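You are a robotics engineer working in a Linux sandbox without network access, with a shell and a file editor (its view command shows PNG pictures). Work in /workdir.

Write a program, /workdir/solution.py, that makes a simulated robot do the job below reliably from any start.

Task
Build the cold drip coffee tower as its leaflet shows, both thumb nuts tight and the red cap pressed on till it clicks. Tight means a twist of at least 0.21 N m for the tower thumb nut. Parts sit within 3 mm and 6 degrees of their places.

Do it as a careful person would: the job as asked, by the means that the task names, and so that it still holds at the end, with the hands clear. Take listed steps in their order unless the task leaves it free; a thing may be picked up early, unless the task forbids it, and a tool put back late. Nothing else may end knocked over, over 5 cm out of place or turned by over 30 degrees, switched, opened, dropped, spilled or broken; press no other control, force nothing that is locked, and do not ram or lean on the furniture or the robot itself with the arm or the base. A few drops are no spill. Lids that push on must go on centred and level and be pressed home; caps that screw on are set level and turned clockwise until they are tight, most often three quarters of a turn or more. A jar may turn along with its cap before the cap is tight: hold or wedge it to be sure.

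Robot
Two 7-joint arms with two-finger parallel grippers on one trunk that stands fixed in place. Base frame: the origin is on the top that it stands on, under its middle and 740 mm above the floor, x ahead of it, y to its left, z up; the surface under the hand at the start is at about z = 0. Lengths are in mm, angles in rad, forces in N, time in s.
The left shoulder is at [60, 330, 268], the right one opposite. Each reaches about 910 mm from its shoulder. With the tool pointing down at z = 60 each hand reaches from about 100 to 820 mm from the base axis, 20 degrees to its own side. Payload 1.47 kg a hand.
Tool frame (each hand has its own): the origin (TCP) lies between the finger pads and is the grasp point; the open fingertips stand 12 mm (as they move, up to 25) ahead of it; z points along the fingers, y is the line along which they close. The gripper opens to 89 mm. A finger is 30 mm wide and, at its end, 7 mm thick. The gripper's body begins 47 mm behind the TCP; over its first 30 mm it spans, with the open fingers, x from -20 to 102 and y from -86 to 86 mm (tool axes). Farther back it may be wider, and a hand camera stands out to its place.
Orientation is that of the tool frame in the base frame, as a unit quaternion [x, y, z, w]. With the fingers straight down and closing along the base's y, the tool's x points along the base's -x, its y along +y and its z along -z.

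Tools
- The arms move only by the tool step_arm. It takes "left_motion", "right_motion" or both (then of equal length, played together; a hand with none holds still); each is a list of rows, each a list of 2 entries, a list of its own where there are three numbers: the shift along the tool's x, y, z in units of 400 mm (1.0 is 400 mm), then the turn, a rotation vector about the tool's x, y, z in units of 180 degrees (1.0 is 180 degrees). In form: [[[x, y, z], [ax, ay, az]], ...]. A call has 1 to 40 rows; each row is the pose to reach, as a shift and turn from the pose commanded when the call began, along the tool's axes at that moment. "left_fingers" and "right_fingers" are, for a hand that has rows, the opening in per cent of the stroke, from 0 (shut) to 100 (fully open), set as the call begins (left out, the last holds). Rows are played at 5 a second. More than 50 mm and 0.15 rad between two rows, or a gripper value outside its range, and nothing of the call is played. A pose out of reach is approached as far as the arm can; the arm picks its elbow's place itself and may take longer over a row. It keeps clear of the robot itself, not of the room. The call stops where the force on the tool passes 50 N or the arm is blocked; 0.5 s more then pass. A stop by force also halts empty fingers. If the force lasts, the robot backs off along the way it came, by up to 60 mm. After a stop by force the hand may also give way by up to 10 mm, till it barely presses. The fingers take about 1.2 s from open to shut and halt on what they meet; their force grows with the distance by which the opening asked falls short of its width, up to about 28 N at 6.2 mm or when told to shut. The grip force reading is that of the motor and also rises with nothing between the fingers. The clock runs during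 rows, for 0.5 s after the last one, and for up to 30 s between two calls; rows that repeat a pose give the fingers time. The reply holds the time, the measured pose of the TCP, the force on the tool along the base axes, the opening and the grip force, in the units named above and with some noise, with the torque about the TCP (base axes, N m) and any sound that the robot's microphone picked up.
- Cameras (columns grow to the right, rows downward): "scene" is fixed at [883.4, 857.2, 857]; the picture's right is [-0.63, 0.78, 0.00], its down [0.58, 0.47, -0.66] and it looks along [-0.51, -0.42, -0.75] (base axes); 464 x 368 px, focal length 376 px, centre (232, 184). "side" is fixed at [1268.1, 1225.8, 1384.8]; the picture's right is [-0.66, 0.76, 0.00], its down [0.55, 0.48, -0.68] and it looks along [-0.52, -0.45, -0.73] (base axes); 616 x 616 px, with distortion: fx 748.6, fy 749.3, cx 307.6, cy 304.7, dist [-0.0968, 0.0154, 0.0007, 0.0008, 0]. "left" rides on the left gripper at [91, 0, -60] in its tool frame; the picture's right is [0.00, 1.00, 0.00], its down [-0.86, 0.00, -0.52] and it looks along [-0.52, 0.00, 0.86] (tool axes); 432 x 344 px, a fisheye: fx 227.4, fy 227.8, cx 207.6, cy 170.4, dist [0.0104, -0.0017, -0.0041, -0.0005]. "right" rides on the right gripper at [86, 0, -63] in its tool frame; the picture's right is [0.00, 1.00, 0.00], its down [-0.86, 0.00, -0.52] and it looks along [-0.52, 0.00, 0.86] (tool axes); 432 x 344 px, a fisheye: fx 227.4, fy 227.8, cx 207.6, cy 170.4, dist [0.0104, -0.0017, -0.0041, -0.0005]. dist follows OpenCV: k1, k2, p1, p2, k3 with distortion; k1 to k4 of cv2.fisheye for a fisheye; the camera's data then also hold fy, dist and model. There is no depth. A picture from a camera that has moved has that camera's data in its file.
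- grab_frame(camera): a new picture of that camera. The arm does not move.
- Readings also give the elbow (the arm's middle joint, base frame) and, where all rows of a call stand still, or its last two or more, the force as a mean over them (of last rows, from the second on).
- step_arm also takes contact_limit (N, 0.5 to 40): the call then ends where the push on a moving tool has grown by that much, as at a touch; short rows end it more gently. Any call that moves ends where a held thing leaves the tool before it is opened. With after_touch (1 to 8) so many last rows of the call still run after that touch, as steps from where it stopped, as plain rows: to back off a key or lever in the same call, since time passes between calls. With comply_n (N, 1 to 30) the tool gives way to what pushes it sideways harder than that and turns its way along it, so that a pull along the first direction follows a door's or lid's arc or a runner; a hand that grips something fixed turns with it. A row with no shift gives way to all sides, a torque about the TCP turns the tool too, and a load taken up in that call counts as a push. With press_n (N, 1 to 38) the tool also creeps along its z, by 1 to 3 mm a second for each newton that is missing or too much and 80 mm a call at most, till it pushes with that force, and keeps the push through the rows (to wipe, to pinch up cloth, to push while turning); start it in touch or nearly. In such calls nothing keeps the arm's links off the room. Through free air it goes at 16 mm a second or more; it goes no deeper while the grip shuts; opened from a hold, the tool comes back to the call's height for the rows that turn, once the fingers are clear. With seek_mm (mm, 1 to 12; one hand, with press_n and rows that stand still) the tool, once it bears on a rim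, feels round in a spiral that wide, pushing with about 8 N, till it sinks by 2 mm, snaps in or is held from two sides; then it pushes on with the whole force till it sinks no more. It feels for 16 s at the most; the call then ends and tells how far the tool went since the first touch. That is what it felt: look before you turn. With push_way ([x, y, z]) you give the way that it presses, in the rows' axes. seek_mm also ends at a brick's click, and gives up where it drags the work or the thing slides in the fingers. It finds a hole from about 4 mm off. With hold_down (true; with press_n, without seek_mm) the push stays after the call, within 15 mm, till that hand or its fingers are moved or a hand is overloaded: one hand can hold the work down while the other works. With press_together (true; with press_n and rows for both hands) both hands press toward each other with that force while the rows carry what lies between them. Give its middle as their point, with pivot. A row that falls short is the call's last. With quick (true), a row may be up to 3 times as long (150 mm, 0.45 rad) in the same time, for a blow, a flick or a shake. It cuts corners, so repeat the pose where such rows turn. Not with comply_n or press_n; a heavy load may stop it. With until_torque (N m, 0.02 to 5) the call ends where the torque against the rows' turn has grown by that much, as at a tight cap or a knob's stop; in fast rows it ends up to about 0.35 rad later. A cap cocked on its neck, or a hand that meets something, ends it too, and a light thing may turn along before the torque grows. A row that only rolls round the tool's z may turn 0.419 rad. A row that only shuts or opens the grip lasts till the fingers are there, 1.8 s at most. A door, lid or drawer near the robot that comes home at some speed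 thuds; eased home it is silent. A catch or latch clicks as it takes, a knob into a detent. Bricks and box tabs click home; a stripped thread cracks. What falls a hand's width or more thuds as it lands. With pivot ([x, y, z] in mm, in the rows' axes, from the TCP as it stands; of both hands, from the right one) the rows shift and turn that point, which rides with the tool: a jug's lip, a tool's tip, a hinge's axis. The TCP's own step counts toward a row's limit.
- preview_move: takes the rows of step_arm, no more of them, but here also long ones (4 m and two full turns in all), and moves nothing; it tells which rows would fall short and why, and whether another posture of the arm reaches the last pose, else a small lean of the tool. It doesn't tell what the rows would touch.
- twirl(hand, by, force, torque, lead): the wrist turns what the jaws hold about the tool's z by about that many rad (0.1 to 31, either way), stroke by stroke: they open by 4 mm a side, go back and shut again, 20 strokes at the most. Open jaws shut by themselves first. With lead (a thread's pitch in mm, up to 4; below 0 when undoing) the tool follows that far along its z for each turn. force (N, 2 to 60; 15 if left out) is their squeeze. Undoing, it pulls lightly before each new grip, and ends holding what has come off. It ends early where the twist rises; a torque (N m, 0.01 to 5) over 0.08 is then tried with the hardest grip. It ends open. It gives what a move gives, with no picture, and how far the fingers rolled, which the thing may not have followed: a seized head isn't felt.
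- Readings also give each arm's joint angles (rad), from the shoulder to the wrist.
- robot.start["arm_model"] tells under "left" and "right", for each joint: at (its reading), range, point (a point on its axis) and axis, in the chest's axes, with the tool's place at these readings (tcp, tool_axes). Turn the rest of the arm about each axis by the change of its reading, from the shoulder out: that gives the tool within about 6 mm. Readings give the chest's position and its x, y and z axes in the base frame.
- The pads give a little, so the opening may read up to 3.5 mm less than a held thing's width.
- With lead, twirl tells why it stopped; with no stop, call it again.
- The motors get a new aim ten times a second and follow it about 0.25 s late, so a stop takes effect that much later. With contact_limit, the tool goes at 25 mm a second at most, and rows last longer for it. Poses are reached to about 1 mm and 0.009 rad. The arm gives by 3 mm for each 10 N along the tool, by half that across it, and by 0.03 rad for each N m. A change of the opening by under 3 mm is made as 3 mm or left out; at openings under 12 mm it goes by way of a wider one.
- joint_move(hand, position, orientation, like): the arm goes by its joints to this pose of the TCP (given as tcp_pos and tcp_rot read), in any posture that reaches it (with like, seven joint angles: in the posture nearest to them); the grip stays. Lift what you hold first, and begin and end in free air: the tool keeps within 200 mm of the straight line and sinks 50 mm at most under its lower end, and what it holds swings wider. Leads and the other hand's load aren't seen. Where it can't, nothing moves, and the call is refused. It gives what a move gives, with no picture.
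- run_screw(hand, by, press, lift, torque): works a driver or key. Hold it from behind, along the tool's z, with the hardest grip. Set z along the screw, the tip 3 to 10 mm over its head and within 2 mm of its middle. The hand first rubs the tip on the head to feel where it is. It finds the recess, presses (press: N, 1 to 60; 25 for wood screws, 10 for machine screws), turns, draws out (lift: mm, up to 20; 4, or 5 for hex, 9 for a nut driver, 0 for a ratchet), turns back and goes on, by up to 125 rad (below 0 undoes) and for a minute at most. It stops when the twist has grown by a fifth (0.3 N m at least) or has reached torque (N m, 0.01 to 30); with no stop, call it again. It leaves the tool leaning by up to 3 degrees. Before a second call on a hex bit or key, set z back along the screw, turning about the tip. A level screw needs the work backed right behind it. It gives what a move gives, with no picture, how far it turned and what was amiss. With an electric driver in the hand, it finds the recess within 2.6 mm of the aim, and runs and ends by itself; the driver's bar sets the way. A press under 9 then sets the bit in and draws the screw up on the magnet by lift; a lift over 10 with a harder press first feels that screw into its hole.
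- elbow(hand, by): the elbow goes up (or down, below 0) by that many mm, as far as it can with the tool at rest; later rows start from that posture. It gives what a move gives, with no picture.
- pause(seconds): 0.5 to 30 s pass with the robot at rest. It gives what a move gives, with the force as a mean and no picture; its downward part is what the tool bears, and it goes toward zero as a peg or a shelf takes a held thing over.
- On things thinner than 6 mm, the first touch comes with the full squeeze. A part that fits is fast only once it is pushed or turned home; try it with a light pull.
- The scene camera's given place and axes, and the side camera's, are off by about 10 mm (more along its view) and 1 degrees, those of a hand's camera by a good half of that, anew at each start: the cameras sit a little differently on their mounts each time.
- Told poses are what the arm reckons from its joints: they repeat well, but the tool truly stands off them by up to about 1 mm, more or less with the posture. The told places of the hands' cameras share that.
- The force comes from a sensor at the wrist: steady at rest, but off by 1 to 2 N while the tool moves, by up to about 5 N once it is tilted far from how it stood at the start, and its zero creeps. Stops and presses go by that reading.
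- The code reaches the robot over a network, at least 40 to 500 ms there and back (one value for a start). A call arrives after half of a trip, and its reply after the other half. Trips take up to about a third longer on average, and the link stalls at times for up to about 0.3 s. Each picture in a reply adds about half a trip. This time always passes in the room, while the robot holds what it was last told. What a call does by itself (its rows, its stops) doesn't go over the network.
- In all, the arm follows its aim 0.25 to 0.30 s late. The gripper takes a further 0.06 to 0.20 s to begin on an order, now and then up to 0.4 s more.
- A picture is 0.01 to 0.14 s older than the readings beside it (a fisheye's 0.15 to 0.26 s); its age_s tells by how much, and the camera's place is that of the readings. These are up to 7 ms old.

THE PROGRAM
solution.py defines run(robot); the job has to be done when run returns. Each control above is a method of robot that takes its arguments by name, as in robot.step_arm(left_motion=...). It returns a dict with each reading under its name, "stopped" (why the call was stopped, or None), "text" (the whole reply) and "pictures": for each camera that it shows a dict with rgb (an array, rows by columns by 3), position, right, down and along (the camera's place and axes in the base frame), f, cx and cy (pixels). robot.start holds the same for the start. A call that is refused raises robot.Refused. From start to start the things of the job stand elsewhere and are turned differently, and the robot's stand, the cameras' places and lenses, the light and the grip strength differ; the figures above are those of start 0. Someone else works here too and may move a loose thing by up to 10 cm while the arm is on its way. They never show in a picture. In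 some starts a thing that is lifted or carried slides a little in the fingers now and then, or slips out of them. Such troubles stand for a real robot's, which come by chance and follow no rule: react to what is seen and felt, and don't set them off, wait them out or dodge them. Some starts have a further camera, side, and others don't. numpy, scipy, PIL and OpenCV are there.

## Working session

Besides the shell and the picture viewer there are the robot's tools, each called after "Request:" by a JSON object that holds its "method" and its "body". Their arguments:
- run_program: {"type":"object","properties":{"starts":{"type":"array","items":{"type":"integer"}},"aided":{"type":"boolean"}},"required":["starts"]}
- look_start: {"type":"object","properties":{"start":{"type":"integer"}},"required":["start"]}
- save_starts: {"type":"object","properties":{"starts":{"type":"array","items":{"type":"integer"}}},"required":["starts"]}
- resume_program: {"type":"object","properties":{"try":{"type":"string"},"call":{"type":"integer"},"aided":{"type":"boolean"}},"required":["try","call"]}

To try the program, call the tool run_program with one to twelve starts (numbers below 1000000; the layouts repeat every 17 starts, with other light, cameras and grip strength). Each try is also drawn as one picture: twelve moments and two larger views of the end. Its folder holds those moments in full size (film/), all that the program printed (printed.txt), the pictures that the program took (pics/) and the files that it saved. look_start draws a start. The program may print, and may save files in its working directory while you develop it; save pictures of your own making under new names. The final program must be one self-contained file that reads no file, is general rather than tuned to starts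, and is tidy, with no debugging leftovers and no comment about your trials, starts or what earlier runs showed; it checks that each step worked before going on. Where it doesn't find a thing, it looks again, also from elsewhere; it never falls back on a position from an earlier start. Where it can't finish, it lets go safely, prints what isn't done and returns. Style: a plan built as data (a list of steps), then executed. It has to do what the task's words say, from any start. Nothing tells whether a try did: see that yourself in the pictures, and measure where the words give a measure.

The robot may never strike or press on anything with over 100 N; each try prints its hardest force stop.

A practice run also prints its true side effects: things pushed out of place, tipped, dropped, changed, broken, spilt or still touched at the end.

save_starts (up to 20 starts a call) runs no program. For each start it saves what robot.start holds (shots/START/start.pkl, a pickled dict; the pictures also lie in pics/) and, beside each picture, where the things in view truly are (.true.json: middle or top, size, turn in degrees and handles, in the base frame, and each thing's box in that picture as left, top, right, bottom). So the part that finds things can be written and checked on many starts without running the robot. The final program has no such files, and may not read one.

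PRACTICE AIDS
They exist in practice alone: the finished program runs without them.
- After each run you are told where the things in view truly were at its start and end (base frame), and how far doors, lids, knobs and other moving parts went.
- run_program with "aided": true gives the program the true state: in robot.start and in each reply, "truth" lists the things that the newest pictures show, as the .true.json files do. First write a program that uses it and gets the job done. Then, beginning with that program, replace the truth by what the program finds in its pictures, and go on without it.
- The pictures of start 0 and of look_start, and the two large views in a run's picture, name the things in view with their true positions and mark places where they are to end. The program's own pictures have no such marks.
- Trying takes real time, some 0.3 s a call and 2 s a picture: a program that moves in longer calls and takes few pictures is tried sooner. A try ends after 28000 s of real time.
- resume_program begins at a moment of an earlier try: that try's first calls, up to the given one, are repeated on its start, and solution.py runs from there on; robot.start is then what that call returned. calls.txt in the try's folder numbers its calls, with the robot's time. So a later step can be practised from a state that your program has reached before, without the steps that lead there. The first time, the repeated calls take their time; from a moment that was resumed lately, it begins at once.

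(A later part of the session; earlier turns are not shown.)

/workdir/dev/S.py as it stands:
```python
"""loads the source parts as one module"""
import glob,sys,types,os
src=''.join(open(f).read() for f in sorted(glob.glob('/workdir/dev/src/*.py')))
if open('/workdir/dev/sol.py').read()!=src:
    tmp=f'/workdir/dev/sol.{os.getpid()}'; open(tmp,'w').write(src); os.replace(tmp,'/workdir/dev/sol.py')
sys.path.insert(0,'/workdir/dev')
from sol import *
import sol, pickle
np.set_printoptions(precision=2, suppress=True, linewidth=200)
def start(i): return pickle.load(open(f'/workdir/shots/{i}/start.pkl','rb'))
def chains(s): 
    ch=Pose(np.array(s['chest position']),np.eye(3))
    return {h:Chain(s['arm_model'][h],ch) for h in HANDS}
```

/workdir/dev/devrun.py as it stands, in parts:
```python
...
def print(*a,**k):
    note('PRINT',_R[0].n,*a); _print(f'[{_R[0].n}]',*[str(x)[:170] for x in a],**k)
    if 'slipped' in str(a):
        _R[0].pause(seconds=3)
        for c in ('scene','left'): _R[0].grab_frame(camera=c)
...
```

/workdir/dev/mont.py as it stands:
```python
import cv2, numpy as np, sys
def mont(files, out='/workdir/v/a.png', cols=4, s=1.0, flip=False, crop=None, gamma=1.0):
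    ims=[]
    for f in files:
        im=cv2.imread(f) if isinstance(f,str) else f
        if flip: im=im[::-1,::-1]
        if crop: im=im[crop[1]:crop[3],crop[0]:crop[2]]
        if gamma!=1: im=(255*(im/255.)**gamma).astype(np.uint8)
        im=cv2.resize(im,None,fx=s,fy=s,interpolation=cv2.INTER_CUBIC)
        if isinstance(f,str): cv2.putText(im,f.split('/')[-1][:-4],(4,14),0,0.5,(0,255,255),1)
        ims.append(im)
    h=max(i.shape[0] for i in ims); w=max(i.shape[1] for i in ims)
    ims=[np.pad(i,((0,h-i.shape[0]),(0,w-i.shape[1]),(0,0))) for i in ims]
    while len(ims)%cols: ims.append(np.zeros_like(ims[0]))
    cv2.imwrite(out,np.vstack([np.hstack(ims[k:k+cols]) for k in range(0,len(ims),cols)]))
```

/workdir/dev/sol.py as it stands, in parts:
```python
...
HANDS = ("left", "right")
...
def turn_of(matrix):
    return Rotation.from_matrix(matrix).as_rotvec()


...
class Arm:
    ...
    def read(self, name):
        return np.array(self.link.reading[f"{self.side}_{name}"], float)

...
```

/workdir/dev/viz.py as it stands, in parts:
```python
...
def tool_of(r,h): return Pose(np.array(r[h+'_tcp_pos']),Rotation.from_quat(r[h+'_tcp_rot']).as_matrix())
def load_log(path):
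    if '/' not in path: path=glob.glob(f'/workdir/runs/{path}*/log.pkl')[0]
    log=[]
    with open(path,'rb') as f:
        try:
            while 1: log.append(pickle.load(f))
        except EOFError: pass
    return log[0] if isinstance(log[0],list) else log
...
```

```bash
cd /workdir/dev; python - <<'E'
from viz import *
np.set_printoptions(precision=1)
for run in sorted(r.split('/')[-1] for r in glob.glob('/workdir/runs/023*')):
    log=load_log(run); ks=[k for k,(n,kw,r) in enumerate(log) if kw.get('press_n')][:4]
    if not ks: continue
    h=[h for h in HANDS if h+'_motion' in log[ks[0]][1]][0]; p0=np.array(log[ks[0]-1][2][h+'_tcp_pos'])
    print(run,h,p0,'q',np.round(log[ks[0]][2][h+'_joint angles'],1))
    for k in ks+[ks[-1]+1]:
        n,kw,r=log[k]; print('    ',kw.get('press_n'),r[h+'_tcp_pos']-p0,'F',r[h+'_contact_force'],r.get('heard',''), (turn_of(tool_of(r,h).R@tool_of(log[ks[0]-1][2],h).R.T)*1000))
E
python - <<'E'
import re,glob,collections,numpy as np
D=collections.defaultdict(list)
for f in glob.glob('/workdir/runs/023*/notes.txt'):
    for blk in open(f).read().split('== ')[1:]:
        w=blk.split('\n')[0].split()
        if w[2]!='set': continue
        L=[float(x) for x in re.findall(r'lower (-?[\d.]+)',blk)]
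        if L: D[w[4]].append(L)
for k,v in D.items(): print(k,'final',np.round([l[-1] for l in v],1).tolist(),'\n    stuck',[l[:-1] for l in v if len(l)>1])
E
```

```text
023_start136 left [326.9 397.6 304.1] q [-0.5 -0.7  0.2  2.4  0.1  1.4  0. ]
     10 [ 0.2  0.2 -0.3] F [-0.1, -0.2, 10.3]  [ 3.6 -7.4 -0. ]
     20 [ 1.4 -0.1 -1.5] F [-2.5, -0.3, 19.8] snap [  4.4 -11.3  -0. ]
     30 [ 2.2  0.4 -1.6] F [-4.9, -1.6, 31.8]  [  5.2 -15.2  -0. ]
     38 [ 2.6  0.5 -1.8] F [-7.6, -2.1, 38.9]  [  7.2 -14.8  -0. ]
     None [-0.4 -0.2  1.7] F [0.4, 0.0, 0.6]  [0. 0. 0.]
023_start138 left [304.9 319.6 304.1] q [-0.8 -1.   0.5  2.5  0.4  1.6 -1.5]
     10 [ 0.2  0.4 -0.3] F [-0.4, -0.2, 9.8]  [ 2.6 -8.1 -1.8]
     20 [ 1.5  0.  -0.9] F [-1.6, -1.1, 21.0]  [  4.3 -13.5  -1.8]
     30 [ 1.3 -0.4 -1.9] F [-3.3, -1.0, 30.6] snap [  6.9 -17.1  -4.5]
     38 [ 2.6 -0.7 -1.9] F [-4.3, -1.0, 37.9]  [ 12.3 -19.8  -4.5]
     None [0.  0.1 3.4] F [-0.1, 0.3, 0.1]  [ 0.9 -2.7 -0. ]
023_start142 left [269.5 395.2 303.6] q [-1.1 -1.1  0.4  2.5  0.4  1.7 -1.5]
     10 [ 0.4  0.3 -0.3] F [-1.4, -0.6, 9.3]  [ 4.3 -5.8 -0. ]
     20 [ 1.4  0.5 -0.7] F [-2.1, -0.7, 19.9]  [ 9.3 -9.6 -0. ]
     30 [ 2.1  0.7 -1.7] F [-3.6, -0.9, 30.6] snap [ 14.4 -13.5  -2.6]
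     38 [ 2.4  1.2 -1.7] F [-4.4, -1.2, 38.1]  [ 19.4 -17.4  -2.6]
     None [0.2 0.  3.1] F [-0.5, -0.5, -0.6]  [-0.7 -1.9  0. ]
023_start144 left [287.2 303.5 303.6] q [ 0.6 -1.  -0.3  2.5 -0.3  1.6 -1.9]
     10 [ 0.5  0.1 -0.3] F [-0.5, -0.2, 9.8]  [-0.3 -4.5  1.8]
     20 [ 1.   0.4 -1.4] F [-1.6, -0.5, 19.9] snap [ -6.2 -11.2   1.9]
     30 [ 2.3 -0.1 -1.8] F [-2.9, -0.7, 30.5]  [ -8.3 -16.5   1.9]
     38 [ 2.8  0.  -1.9] F [-4.3, -1.0, 37.7]  [-13.1 -20.6   4.5]
     None [0.2 0.  1.8] F [-0.1, 0.4, 0.3]  [ 1.8  0.8 -0. ]
023_start146 right [195.6   4.6 303.4] q [ 1.1 -0.4  0.   2.2  0.   1.3 -0. ]
     10 [ 0.4  0.7 -0.1] F [-0.6, -0.7, 10.2]  [ 6.7 -2.6 -0. ]
     20 [ 0.6  1.1 -0.9] F [-1.2, -3.7, 20.3] snap [ 7.9 -4.3 -0. ]
     30 [ 1.1  1.4 -0.9] F [-2.8, -6.3, 30.1]  [13.4 -5.3 -0. ]
     38 [ 1.2  1.9 -1.4] F [-3.3, -8.4, 38.2]  [15.7 -8.6 -0. ]
     None [ 0.  -0.3  0.8] F [0.1, 0.7, 0.1]  [0. 0. 0.]
023_start149 left [403.5 297.6 303.5] q [ 0.1 -0.5  0.   2.3  0.   1.3  1.1]
     10 [ 1.3  0.  -0.2] F [-1.1, -0.2, 10.7]  [-2.3 -8.2 -0. ]
     20 [ 2.1 -0.5 -1.1] F [-2.6, -0.4, 20.0] snap [ -5.6 -14.6  -0. ]
     30 [ 2.7 -0.4 -1.3] F [-5.7, -0.9, 30.2]  [ -5.4 -19.1  -0. ]
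     38 [ 3.2 -0.9 -1.4] F [-8.8, -0.4, 38.4]  [ -6.2 -21.8  -0. ]
     None [ 0.  -0.2  0. ] F [0.5, -0.1, -0.8]  [-1.7 -1.  -0. ]
023_start150 left [289.4 301.  303.8] q [-1.4  1.6  2.5  2.4 -0.8  2.1 -1.2]
     10 [ 0.1  0.1 -0.3] F [0.0, 0.0, 9.4]  [-3.2 -3.1  2.5]
     20 [ 0.5 -0.1 -1.6] F [-0.7, 0.5, 20.9] snap [-7.  -4.3  2.5]
     30 [ 0.8  0.2 -1.8] F [-1.1, 0.0, 29.9]  [-10.2  -7.4   4.4]
     38 [ 0.7 -0.3 -2. ] F [-0.8, 0.4, 38.6]  [-13.5 -10.5   6.3]
     None [ 0.  -0.1  6.4] F [0.1, 0.2, 0.2]  [1.9 0.6 0. ]
023_start152 left [245.1 303.9 303.4] q [ 1.2 -0.7 -0.6  2.3  2.8 -1.4 -2.5]
     10 [ 0.  -0.5 -0.3] F [0.1, 0.8, 10.5]  [-0.2 -4.  -0. ]
     20 [ 0.5 -0.4 -0.6] F [-0.4, 0.5, 19.6]  [-2.2 -3.9 -0. ]
     30 [ 0.7 -0.7 -1.6] F [-1.2, 1.0, 29.9] snap [-2.2 -3.9 -0. ]
     38 [ 0.9 -1.1 -1.7] F [-1.1, 1.3, 37.0]  [-4.3 -5.8 -0. ]
     None [-0.3  0.3  8.2] F [-0.1, 0.4, 0.6]  [0. 0. 0.]
carafe final [0.6, 0.7, 2.9, 0.4, 1.6, 1.1, 0.5, 0.5, 0.6] 
    stuck [[3.9, 4.1], [3.0, 2.4, 4.0, 2.5, 4.0, 4.3, 1.8], [2.1, 3.5, 2.0], [2.9, 4.0], [3.0, 4.5], [3.3, 4.0]]
shelf final [-0.7, -0.3, -0.2, -0.1, 0.7, -0.2, -0.1, -0.4, -0.5, -0.4, -0.1, 0.2, 0.1, -0.6, 0.2, 0.0, -1.5, -0.3] 
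    stuck [[103.0, 103.7, 104.0, 103.7], [102.6, 101.9]]
cup final [0.0, 0.0, 0.1, 0.0, -0.0, 0.3, 0.6, 0.4, 0.5] 
    stuck []
sieve final [-0.1, 0.0, 0.5, 0.5, -0.5, 0.2, -0.4, 0.1] 
    stuck []
spreader final [0.2, -0.4, 0.1, 0.3, -0.0, -0.5, -0.4, 0.2, -0.4] 
    stuck [[19.8, 19.8, 19.7, 19.6, 19.7, 19.7, 19.6, 19.5, 19.5, 19.5, 19.5, 19.5, 5.8, 5.9, 5.8, 5.8, 5.8, 5.9, 5.8, 5.7, 5.6, 5.6, 5.7, 5.6, 5.6, 5.5]]
sleeve final [-0.4, -0.7, -0.5, -0.2, -0.5, -2.0, -0.3, -0.5, -1.7, -0.8, 0.0, 0.1, 6.2, -0.6, -0.4, -0.4, -0.2, -2.1] 
    stuck [[29.5], [37.7, 17.2], [56.2, 56.8, 50.2, 19.2], [14.2], [93.7, 93.6, 46.8], [92.0, 92.2], [28.8], [59.4, 31.8]]
nut final [-0.6, 2.3, -0.1, -0.2, -0.3, -0.4, 2.2, 3.1, -1.0, 7.2, -0.2, -0.2, 0.1, -0.3, -0.0, -0.0, 0.0, 1.2] 
    stuck [[7.0, 7.9], [6.5, 8.3], [8.1, 8.1, 7.2], [6.4, 7.7], [7.5, 7.5, 7.3, 7.3, 7.4, 7.4, 7.4], [6.9, 8.1, 8.4, 8.4, 6.9], [8.4, 8.5, 7.5, 8.1, 8.3, 8.0, 8.2, 8.3], [7.9, 8.0]]
jar final [0.2, 0.2, 0.4, 0.4, 0.5, 0.7, 0.6, 0.3] 
    stuck []
valve final [0.7, 0.6, 0.4, 0.7, 1.0, 0.6, 2.5, 1.0] 
    stuck [[2.6, 2.6, 2.5, 2.5, 2.5, 2.3, 2.3]]
lid final [0.2, 0.7, 0.4, 0.6, 0.6, 0.7, 0.7, 0.4] 
    stuck []
cap final [-0.4, 0.0, -1.0, -0.7, -0.7, -1.4, -0.7, -1.2] 
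    stuck [[5.1, 5.7, 4.1]]
```

```bash
cd /workdir/dev/src && wc -l *.py && cat 00_head.py 10_kin.py 20_shapes.py
```

```text
  118 00_head.py
  163 10_kin.py
  161 20_shapes.py
  221 30_see.py
  166 35_find.py
  151 40_space.py
  144 50_arm.py
  207 55_bench.py
  142 60_scout.py
  307 70_build.py
  164 80_plan.py
 1944 total
"""Builds the cold drip coffee tower of the leaflet with a two-armed robot.

Lengths are in mm, angles in rad, forces in N; places are in the base frame unless said otherwise.
"""
import copy
import functools
import itertools
from dataclasses import dataclass, field, replace

import cv2
import numpy as np
from scipy.spatial.transform import Rotation

HANDS = ("left", "right")
UP = np.array([0.0, 0.0, 1.0])


class Trouble(Exception):
    """A step did not go as planned."""


class Slip(Trouble):
    """The held part has left the fingers."""


class Lost(Trouble):
    """A part is nowhere on the table."""


# ---------------------------------------------------------------- geometry

def unit(v):
    return v / np.maximum(np.linalg.norm(v, axis=-1, keepdims=True), 1e-12)


def wrap(angle, period=2 * np.pi):
    return (angle + period / 2) % period - period / 2


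def heading(angle):
    return np.array([np.cos(angle), np.sin(angle), 0.0])


def turn(vector):
    return Rotation.from_rotvec(vector).as_matrix()


def turn_of(matrix):
    return Rotation.from_matrix(matrix).as_rotvec()


def spin(axis, angles):
    """Rotation matrices about one axis for an array of angles."""
    k = np.cross(np.eye(3), axis)
    angles = np.asarray(angles, float)[..., None, None]
    return np.eye(3) + np.sin(angles) * k + (1 - np.cos(angles)) * (k @ k)


def angle_about(axis, a, b):
    """The angle that turns a into b about axis."""
    along = (a * axis).sum(-1) * (b * axis).sum(-1)
    return np.arctan2((np.cross(a, b) * axis).sum(-1), (a * b).sum(-1) - along)


@dataclass(frozen=True)
class Pose:
    p: np.ndarray
    R: np.ndarray = field(default_factory=lambda: np.eye(3))

    def __matmul__(self, other):
        return Pose(self.p + self.R @ other.p, self.R @ other.R)

    def __call__(self, points):
        return np.asarray(points) @ self.R.T + self.p

    def inv(self):
        return Pose(-self.R.T @ self.p, self.R.T)

    def shifted(self, by):
        return Pose(self.p + by, self.R)

    def raised(self, dz):
        return self.shifted(dz * UP)

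    def toward(self, other, share):
        return Pose(self.p + share * (other.p - self.p), self.R @ turn(share * turn_of(self.R.T @ other.R)))

    @property
    def yaw(self):
        return np.arctan2(self.R[1, 0], self.R[0, 0])

    @property
    def tilt(self):
        return np.arccos(np.clip(self.R[2, 2], -1, 1))


ORIGIN = Pose(np.zeros(3))


def stepped(poses, step):
    """Poses that follow the first one along straight lines through the others, no more than a step apart."""
    lengths = [max(np.linalg.norm(b.p - a.p) / step, np.linalg.norm(turn_of(a.R.T @ b.R)) / 0.13) + 1e-6
               for a, b in zip(poses, poses[1:])]
    marks = np.r_[0, np.cumsum(lengths)]
    places = np.interp(np.linspace(0, marks[-1], int(marks[-1]) + 2)[1:], marks, np.arange(len(poses)))
    legs = np.minimum(places.astype(int), len(poses) - 2)
    return [poses[k].toward(poses[k + 1], place - k) for k, place in zip(legs, places)]


def upright(x, y, z=0.0, yaw=0.0):
    return Pose(np.array([x, y, z], float), spin(UP, yaw))


def fingers_down(yaw, pitch=0.0):
    """Tool axes with the camera's side toward yaw, pitched about the closing line."""
    return spin(UP, yaw) @ np.diag([1.0, -1.0, -1.0]) @ spin(np.array([0.0, 1.0, 0.0]), pitch)


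# ---------------------------------------------------------------- the robot's shape

WIDEST = 88.8
SWIVELS = np.array([0] + [side * size for size in (.15, .35, .6, .9, 1.2, 1.6, 2, 2.3, 2.55, 2.75) for side in (1, -1)])
SHY = np.array([0.08, 0.08, 0.08, 0.1, 0.08, 0.08, 0.4])    # how far the joints stay from the ends of their ranges

# Balls (x, y, z, radius) that cover the left arm's links, from the shoulder, with all joints at zero.
LINK_BALLS = {
    0: [(0, 0, -55, 50), (0, 8, 0, 54)],
    1: [(0, -72, 0, 54), (0, -82, 55, 48), (0, -72, 112, 52), (0, -12, 125, 56), (0, 0, 190, 48)],
    2: [(8, -5, 235, 50), (30, -15, 270, 52), (52, -22, 293, 52)],
    3: [(52, 55, 293, 50), (17, 60, 330, 48), (-15, 45, 375, 50), (-25, 5, 411, 48), (-25, 0, 456, 42)],
    4: [(-25, 5, 501, 44), (-25, 38, 541, 44), (-25, 60, 586, 38), (-25, 55, 635, 42)],
    5: [(-25, -5, 635, 46), (-62, 0, 640, 46), (-101, 0, 650, 48), (-101, 0, 701, 42)],
}


def fingertip(opening):
    """How far the fingertips stand ahead of the TCP at this opening."""
    return np.sqrt(55.0 ** 2 - (opening / 2 - 8.94) ** 2) - 30.04


def finger_balls(opening):
    tip, half = fingertip(opening), opening / 2
    knuckle = np.array([np.interp(opening, [0, 25, 62, 89], v) for v in ([47, 59, 74, 83], [-42, -45, -56, -68])])
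    root = np.array([half + 13, tip - 45])
    balls = [(x, half + 3.5, tip - dz, 3.5) for x in (-12.5, -4, 4, 12.5) for dz in (3.5, 9)]
    balls += [(x, half + 6.5, tip - dz, 6.5) for x in (-9.5, 0, 9.5) for dz in (17, 28, 39)]
    balls += [(0, *(root + share * (knuckle - root)), 10) for share in (0.2, 0.6, 1)]
    return np.array([(x, side * y, z, r) for x, y, z, r in balls for side in (-1, 1)])


PALM_BALLS = np.array(
    [(x, side * y, z, r) for side in (-1, 1) for x, y, z, r in
     [(-13, 44, -55, 8), (21, 44, -55, 8), (4, 28, -71, 25), (2, 22, -100, 32), (0, 12, -130, 39), (0, 12, -160, 40)]]
    + [(4, 0, -71, 25), (-45, 0, -92, 22), (-45, 0, -111, 22),
       (45, 0, -118, 9), (58, 0, -110, 9), (71, 0, -101, 9), (92, 0, -80, 27)], float)


def hand_balls(opening):
    return np.vstack([finger_balls(opening), PALM_BALLS])


class Chain:
    """Kinematics of one arm, with the three shoulder axes meeting in a point."""

    def __init__(self, model, chest):
        points, axes = np.array(model["point"]), unit(np.array(model["axis"]))
        tool = Pose(np.array(model["tcp"]), Rotation.from_matrix(np.array(model["tool_axes"]).T).as_matrix())
        for j in range(6, -1, -1):
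            back = spin(axes[j], -model["at"][j])
            undo = Pose(points[j] - back @ points[j], back)
            points[j + 1:], axes[j + 1:], tool = undo(points[j + 1:]), axes[j + 1:] @ back.T, undo @ tool
        self.points, self.axes, self.tool = chest(points), axes @ chest.R.T, chest @ tool
        self.low, self.high = np.array(model["range"]).T + [SHY, -SHY]
        self.shoulder, self.elbow, self.wrist = self.points[[1, 3, 5]]
        mirror = [1, np.sign(self.shoulder[1]), 1, 1]
        self.links = {j: np.array(b) * mirror + [*self.shoulder, 0] for j, b in LINK_BALLS.items()}

    def frames(self, q):
        """Rotation and shift of every link and of the tool, for rows of joint angles."""
        R, t, out = np.eye(3)[None], np.zeros((1, 3)), []
        for j in range(7):
            step = spin(self.axes[j], q[:, j])
            t = t + (R @ (self.points[j] - step @ self.points[j])[..., None])[..., 0]
            R = R @ step
            out.append((R, t))
        return out + [(R @ self.tool.R, t + R @ self.tool.p)]

    def pose(self, q):
        R, t = self.frames(np.asarray(q, float)[None])[-1]
        return Pose(t[0], R[0])

    def balls(self, q, hand):
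        """Balls of the links and balls of the hand (given in tool axes), for rows of joint angles."""
        frames = self.frames(q)

        def carried(balls, R, t):
            centres = balls[:, :3] @ R.transpose(0, 2, 1) + t[:, None]
            return np.concatenate([centres, np.broadcast_to(balls[:, 3:], (*centres.shape[:2], 1))], 2)

        return np.concatenate([carried(b, *frames[j]) for j, b in self.links.items()], 1), carried(hand, *frames[-1])

    def apart(self, a, b):
        """How far the elbow, the forearm and the hand stand from each other at most, in two postures or rows of them."""
        a, b = (np.concatenate(self.balls(np.atleast_2d(q), PALM_BALLS[-1:]), 1)[:, 6:] for q in (a, b))
        return np.linalg.norm(a - b, axis=2).max(1)

    def solve(self, pose, swivels=SWIVELS):
        """Elbow-up postures for a tool pose and, for each, how far its wrist is swung out of the arm's plane."""
        a, rest = self.axes, self.tool.inv()
        whole = pose @ rest
        roll = whole.R @ a[6]
        inward = (self.shoulder - pose.p) * [1, 1, 0]
        inward -= UP * (inward @ roll) / roll[2] if abs(roll[2]) > 0.2 else 0
        q7 = wrap(angle_about(roll, inward, whole.R @ (self.wrist - self.points[6])) + swivels)
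        undo = spin(a[6], -q7)
        R6 = whole.R @ undo
        reach = whole(self.points[6] + undo @ (self.wrist - self.points[6])) - self.shoulder
        span = np.linalg.norm(reach, axis=1)

        upper, fore = self.shoulder - self.elbow, self.wrist - self.elbow
        lu, lf = np.linalg.norm(upper), np.linalg.norm(fore)
        cosine = (lu ** 2 + lf ** 2 - span ** 2) / (2 * lu * lf)
        q4 = (angle_about(a[3], fore, upper) - np.arccos(np.clip(cosine, -1, 1))) % (2 * np.pi)
        R4 = spin(a[3], q4)
        reach0, axis0 = unit(R4 @ fore - upper), R4 @ a[4]

        e1, hinge = unit(reach), R6 @ a[5]
        along, lean = (reach0 * axis0).sum(1), (hinge * e1).sum(1)
        e2 = unit(hinge - lean[:, None] * e1)
        across = -along * lean / np.sqrt(np.maximum(1 - lean ** 2, 1e-9))
        left_over = 1 - along ** 2 - across ** 2
        e3 = np.cross(e1, e2)
        e3 *= -np.sign(along * e3[:, 2])[:, None]
        axis = along[:, None] * e1 + across[:, None] * e2 + np.sqrt(np.maximum(left_over, 0))[:, None] * e3

        def triad(u, v):
            n = unit(np.cross(u, v))
            return np.stack([u, n, np.cross(u, n)], 2)

        R3 = triad(e1, axis) @ triad(reach0, axis0).transpose(0, 2, 1)
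        R56 = (R3 @ R4).transpose(0, 2, 1) @ R6
        q5 = angle_about(a[4], a[5], R56 @ a[5])
        q6 = angle_about(a[5], a[6], (spin(a[4], -q5) @ R56) @ a[6])
        q6 = wrap(q6 - (self.low[5] + self.high[5]) / 2) + (self.low[5] + self.high[5]) / 2
        postures, limb = [], R3 @ a[2]
        for side in (1, -1):
            q2 = side * np.arccos(np.clip(limb @ a[2], -1, 1))
            R2 = spin(a[1], q2)
            q1 = angle_about(a[0], R2 @ a[2], limb)
            q3 = angle_about(a[2], a[1], (spin(a[0], q1) @ R2).transpose(0, 2, 1) @ R3 @ a[1])
            postures.append(np.stack([q1, q2, q3, q4, q5, q6, q7], 1))
        q = np.vstack(postures)
        fine = np.tile((np.abs(cosine) < 1) & (left_over > 0), 2) & (self.slack(q) > 0)
        return q[fine], np.tile(swivels, 2)[fine]

    def slack(self, q):
        """The least distance of a joint from the ends of its range."""
        return np.minimum(q - self.low, self.high - q).min(-1)

    def pursue(self, q, p, R):
        """Takes rows of joint angles to tool poses nearby with the least motion; also tells which get there."""
        for _ in range(3):
            *links, (tool_R, tool_p) = self.frames(q)
            axes = np.stack([link_R @ axis for (link_R, _), axis in zip(links, self.axes)], 1)
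            points = np.stack([link_R @ point + t for (link_R, t), point in zip(links, self.points)], 1)
            rates = np.concatenate([np.cross(axes, tool_p[:, None] - points) / 300, axes], 2)
            miss = np.hstack([(p - tool_p) / 300, turn_of(R @ tool_R.transpose(0, 2, 1))])
            q = q + (rates @ np.linalg.solve(rates.transpose(0, 2, 1) @ rates + 1e-4 * np.eye(6), miss[..., None]))[..., 0]
        return q, np.linalg.norm(miss, axis=1) < 0.003

    def follow(self, q, poses):
        """The postures along a run of tool poses, as far as these are in reach."""
        q, out = np.array([q], float), []
        for pose in poses:
            q, there = self.pursue(q, pose.p, pose.R)
            if not there[0]:
                break
            out.append(q)
        return np.reshape(out, (-1, 7))


# ---------------------------------------------------------------- the parts' shapes

POST = 70.0
CREASE, OUTLINE, BAND = 0, 1, 2


@dataclass
class Shape:
    """Solids that hide things and the edges that show in a picture, in a part's own axes."""
    tubes: list = field(default_factory=list)     # x, bottom, top, bore radius, outer radius
    boxes: list = field(default_factory=list)     # low corner, high corner
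    rims: list = field(default_factory=list)      # x, height, radius, +1 outer or -1 inner, +1 top or -1 bottom
    flanks: list = field(default_factory=list)    # x, bottom, top, bottom radius, top radius
    lines: list = field(default_factory=list)     # from, to, outward normal, +1 top or -1 bottom
    bands: list = field(default_factory=list)     # height, radius of a thin white ring

    def __add__(self, other):
        return Shape(*(a + b for a, b in zip(vars(self).values(), vars(other).values())))


def lathe(*steps, x=0.0):
    """A turned part from its steps, lowest first: bottom, top, bottom radius, top radius, bore radius."""
    shape = Shape()
    for k, (z0, z1, r0, r1, bore) in enumerate(steps):
        below, above = steps[k - 1] if k else None, steps[k + 1] if k + 1 < len(steps) else None
        cuts = np.linspace(0, 1, 2 if r0 == r1 else 5)
        for a, b in zip(cuts, cuts[1:]):
            shape.tubes.append((x, z0 + a * (z1 - z0), z0 + b * (z1 - z0), bore, min(r0 + s * (r1 - r0) for s in (a, b))))
        shape.flanks.append((x, z0, z1, r0, r1))
        if below is None or below[3] < r0:
            shape.rims.append((x, z0, r0, 1, -1))
        if above is None or above[2] < r1 or (r0 == r1 and above[3] < r1):
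            shape.rims.append((x, z1, r1, 1, 1))
        if bore and (above is None or above[4] > bore):
            shape.rims.append((x, z1, bore, -1, 1))
        if bore and below is None:
            shape.rims.append((x, z0, bore, -1, -1))
    return shape


def slab(x0, x1, half, z0, z1, ends=True):
    shape = Shape(boxes=[((x0, -half, z0), (x1, half, z1))])
    for z, face in ((z0, -1), (z1, 1)):
        shape.lines += [((x0, s * half, z), (x1, s * half, z), (0, s, 0), face) for s in (-1, 1)]
        if ends:
            shape.lines += [((x, -half, z), (x, half, z), (s, 0, 0), face) for x, s in ((x0, -1), (x1, 1))]
    return shape


def post(x):
    return lathe((19, 107, 7.9, 7.9, 0), (107, 212.5, 3.85, 3.85, 0), x=x)


def shelf_arm(side):
    x0, x1 = sorted((side * 34, side * 60))
    return lathe((0, 11.7, 14, 14, 4.7), x=side * POST) + slab(x0, x1, 11, 0, 11.7, ends=False)


SHAPES = {
    "base": slab(-100, 100, 55.1, 0.5, 18.6) + lathe((19, 24.2, 34.1, 34.1, 30.05)) + post(-POST) + post(POST),
    "posts": lathe((160, 212.5, 3.85, 3.85, 0), x=-POST) + lathe((160, 212.5, 3.85, 3.85, 0), x=POST),
    "shelf": lathe((0, 11.7, 37, 37, 25.2)) + shelf_arm(-1) + shelf_arm(1),
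    "carafe": lathe((0, 44, 29, 29, 0), (44, 57, 29, 23, 0), (57, 63, 23, 23, 0), (63, 66, 24.5, 24.5, 22))
    + Shape(bands=[(z, 29.1) for z in (13, 25.3, 37.5)]),
    "cup": lathe((0, 6, 24.2, 24.2, 0), (6, 26, 24.2, 24.2, 21), (26, 29.3, 29.2, 29.2, 21), (29.3, 54, 24.2, 24.2, 21)),
    "sieve": lathe((0, 4, 19.7, 19.7, 0), (4, 50, 3.8, 3.8, 0), (50, 64, 5.6, 5.6, 0)),
    "spreader": lathe((0, 5, 19, 19, 8.4), (5, 8.6, 26, 26, 8.4), (8.6, 15, 26, 26, 25.7)),
    "sleeve": lathe((0, 2.5, 11, 11, 4.7), (2.5, 63.5, 8.1, 8.1, 4.7), (63.5, 66, 11, 11, 4.7)),
    "nut": lathe((0, 5.7, 8, 8, 4.2), (5.7, 15, 15.1, 15.1, 4.2)),
    "jar": lathe((0, 3, 24.3, 24.3, 0), (3, 7, 24.3, 24.3, 15), (7, 18, 24.3, 24.3, 20), (18, 68, 29.2, 29.2, 26.2))
    + Shape(bands=[(z, 29.3) for z in (32, 44, 56)]),
    "valve": lathe((0, 6, 13.8, 13.8, 0), (6, 18, 13.8, 3.9, 0), (18, 80, 3.9, 3.9, 0), (80, 88, 2.1, 2.1, 0)),
    "lid": lathe((0, 7, 24.5, 24.5, 5.2), (7, 16, 29, 29, 5.2)),
    "cap": lathe((0, 15.3, 10.7, 10.7, 0)),
    "leaflet": Shape(boxes=[((-210, 0.48 * z - 96, z), (210, 96 - 0.2 * z, z + 26.5)) for z in np.arange(10) * 26.5]),
}

BOLD_PARTS = ["base", "shelf", "shelf", "carafe", "cup", "spreader", "lid"]
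FINE_PARTS = ["jar", "sieve", "sleeve", "sleeve", "valve", "nut", "nut", "cap"]

# Edges of the wide-open fingers that stand out against the table in their own camera's picture.
FINGER_EDGES = Shape(lines=[
    (np.multiply(a, [1, side, 1]), np.multiply(b, [1, side, 1]), np.zeros(3), -1) for side in (-1, 1) for a, b in
    [((15, 46.6, 10.6), (15, 49.6, 10.6)), ((-11, 44.95, 10.6), (11, 44.95, 10.6)),
     ((-14.55, 44.9, 7), (-14.55, 44.9, -22)), ((8.4, 58.5, -3), (8.4, 58.5, -18))]])


def hand_shape(opening):
    """What of the hand stands in its camera's way, a little enlarged."""
    tip, half = fingertip(opening), opening / 2
    boxes = [((-40, -60, -120), (33, 60, -45))]
    for side in (-1, 1):
        for inner, outer, z0, z1, x in ((-0.5, 9, tip - 12, tip + 1.5, 17), (-0.5, 15, tip - 42, tip - 10, 17.5),
                                        (1, 30, tip - 60, tip - 34, 17), (10, 56, -75, tip - 44, 12)):
            y0, y1 = sorted((side * (half + inner), side * (half + outer)))
            boxes.append(((-x, y0, z0), (x, y1, z1)))
    return Shape(boxes=boxes)


def blocked(shape, points, eye):
    """Which of the points (in the shape's axes) the shape hides from the eye."""
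    ray = unit(eye - points)
    ray = np.where(np.abs(ray) < 1e-6, 1e-6, ray)
    reach = np.linalg.norm(eye - points, axis=1)[:, None]
    hidden = np.zeros(len(points), bool)
    if shape.tubes:
        x, z0, z1, bore, outer = np.array(shape.tubes).T
        ends = [(z - points[:, 2:]) / ray[:, 2:] for z in (z0 + 0.15, z1 - 0.15)]
        t0, t1 = np.maximum(np.minimum(*ends), 0), np.minimum(np.maximum(*ends), reach)
        px, py, dx, dy = points[:, :1] - x, points[:, 1:2], ray[:, :1], ray[:, 1:2]
        nearest = np.clip(-(px * dx + py * dy) / (dx ** 2 + dy ** 2), t0, t1)
        near, a, b = (np.hypot(px + t * dx, py + t * dy) for t in (nearest, t0, t1))
        hidden |= ((t0 < t1) & (near < outer - 0.15) & (np.maximum(a, b) > bore + 0.15 * (bore > 0))).any(1)
    for low, high in shape.boxes:
        ends = [(corner - points) / ray for corner in (np.add(low, 0.15), np.subtract(high, 0.15))]
        hidden |= np.maximum(np.minimum(*ends).max(1), 0) < np.minimum(np.maximum(*ends).min(1), reach[:, 0])
    return hidden


def edge_points(shape, eye, spacing):
    """Points on a shape's edges: place, direction, edge number and sort (CREASE, OUTLINE or BAND)."""
    found = []

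    def add(points, along, sort):
        found.append((points, np.broadcast_to(along, points.shape), np.full(len(points), len(found)),
                      np.broadcast_to(sort, len(points)).astype(int)))

    def circle(radius):
        angles = np.linspace(0, 2 * np.pi, max(12, int(2 * np.pi * radius / spacing)), endpoint=False)
        return np.stack([np.cos(angles), np.sin(angles), 0 * angles], 1)

    def stretch(a, b):
        count = max(1, int(np.linalg.norm(b - a) / spacing))
        return a + (np.arange(count)[:, None] + 0.5) / count * (b - a), unit(b - a)

    for x, z, radius, outer, face in shape.rims:
        radial = circle(radius)
        points = [x, 0, z] + radius * radial
        add(points, np.cross(UP, radial), (outer * (radial * (eye - points)).sum(1) > 0) != (face * (eye[2] - z) > 0))
    for z, radius in shape.bands:
        radial = circle(radius)
        radial = radial[(unit(eye - z * UP - radius * radial) * radial).sum(1) > 0.25]
        add(z * UP + radius * radial, np.cross(UP, radial), BAND)
    for x, z0, z1, r0, r1 in shape.flanks:
        off = eye - [x, 0, z0]
        cosine = (r0 + (r1 - r0) / (z1 - z0) * off[2]) / max(np.hypot(*off[:2]), 1e-6)
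        for side in (-1, 1):
            radial = heading(np.arctan2(off[1], off[0]) + side * np.arccos(np.clip(cosine, -1, 1)))
            points, along = stretch([x, 0, z0] + r0 * radial, [x, 0, z1] + r1 * radial)
            add(points if abs(cosine) < 0.95 else points[:0], along, OUTLINE)
    for a, b, normal, face in shape.lines:
        points, along = stretch(np.array(a, float), np.array(b, float))
        add(points, along, (np.dot(normal, eye - a) > 0) != (face * (eye[2] - a[2]) > 0))
    points, along, number, sort = (np.concatenate(column) for column in zip(*found))
    keep = np.ones(len(points), bool)
    for low, high in shape.boxes:
        keep &= ~((points > np.add(low, [0.3, 0.3, -0.1])) & (points < np.subtract(high, [0.3, 0.3, -0.1]))).all(1) \
            | (points[:, 2] > high[2] + 0.1)
    return points[keep], along[keep], number[keep], sort[keep]
```

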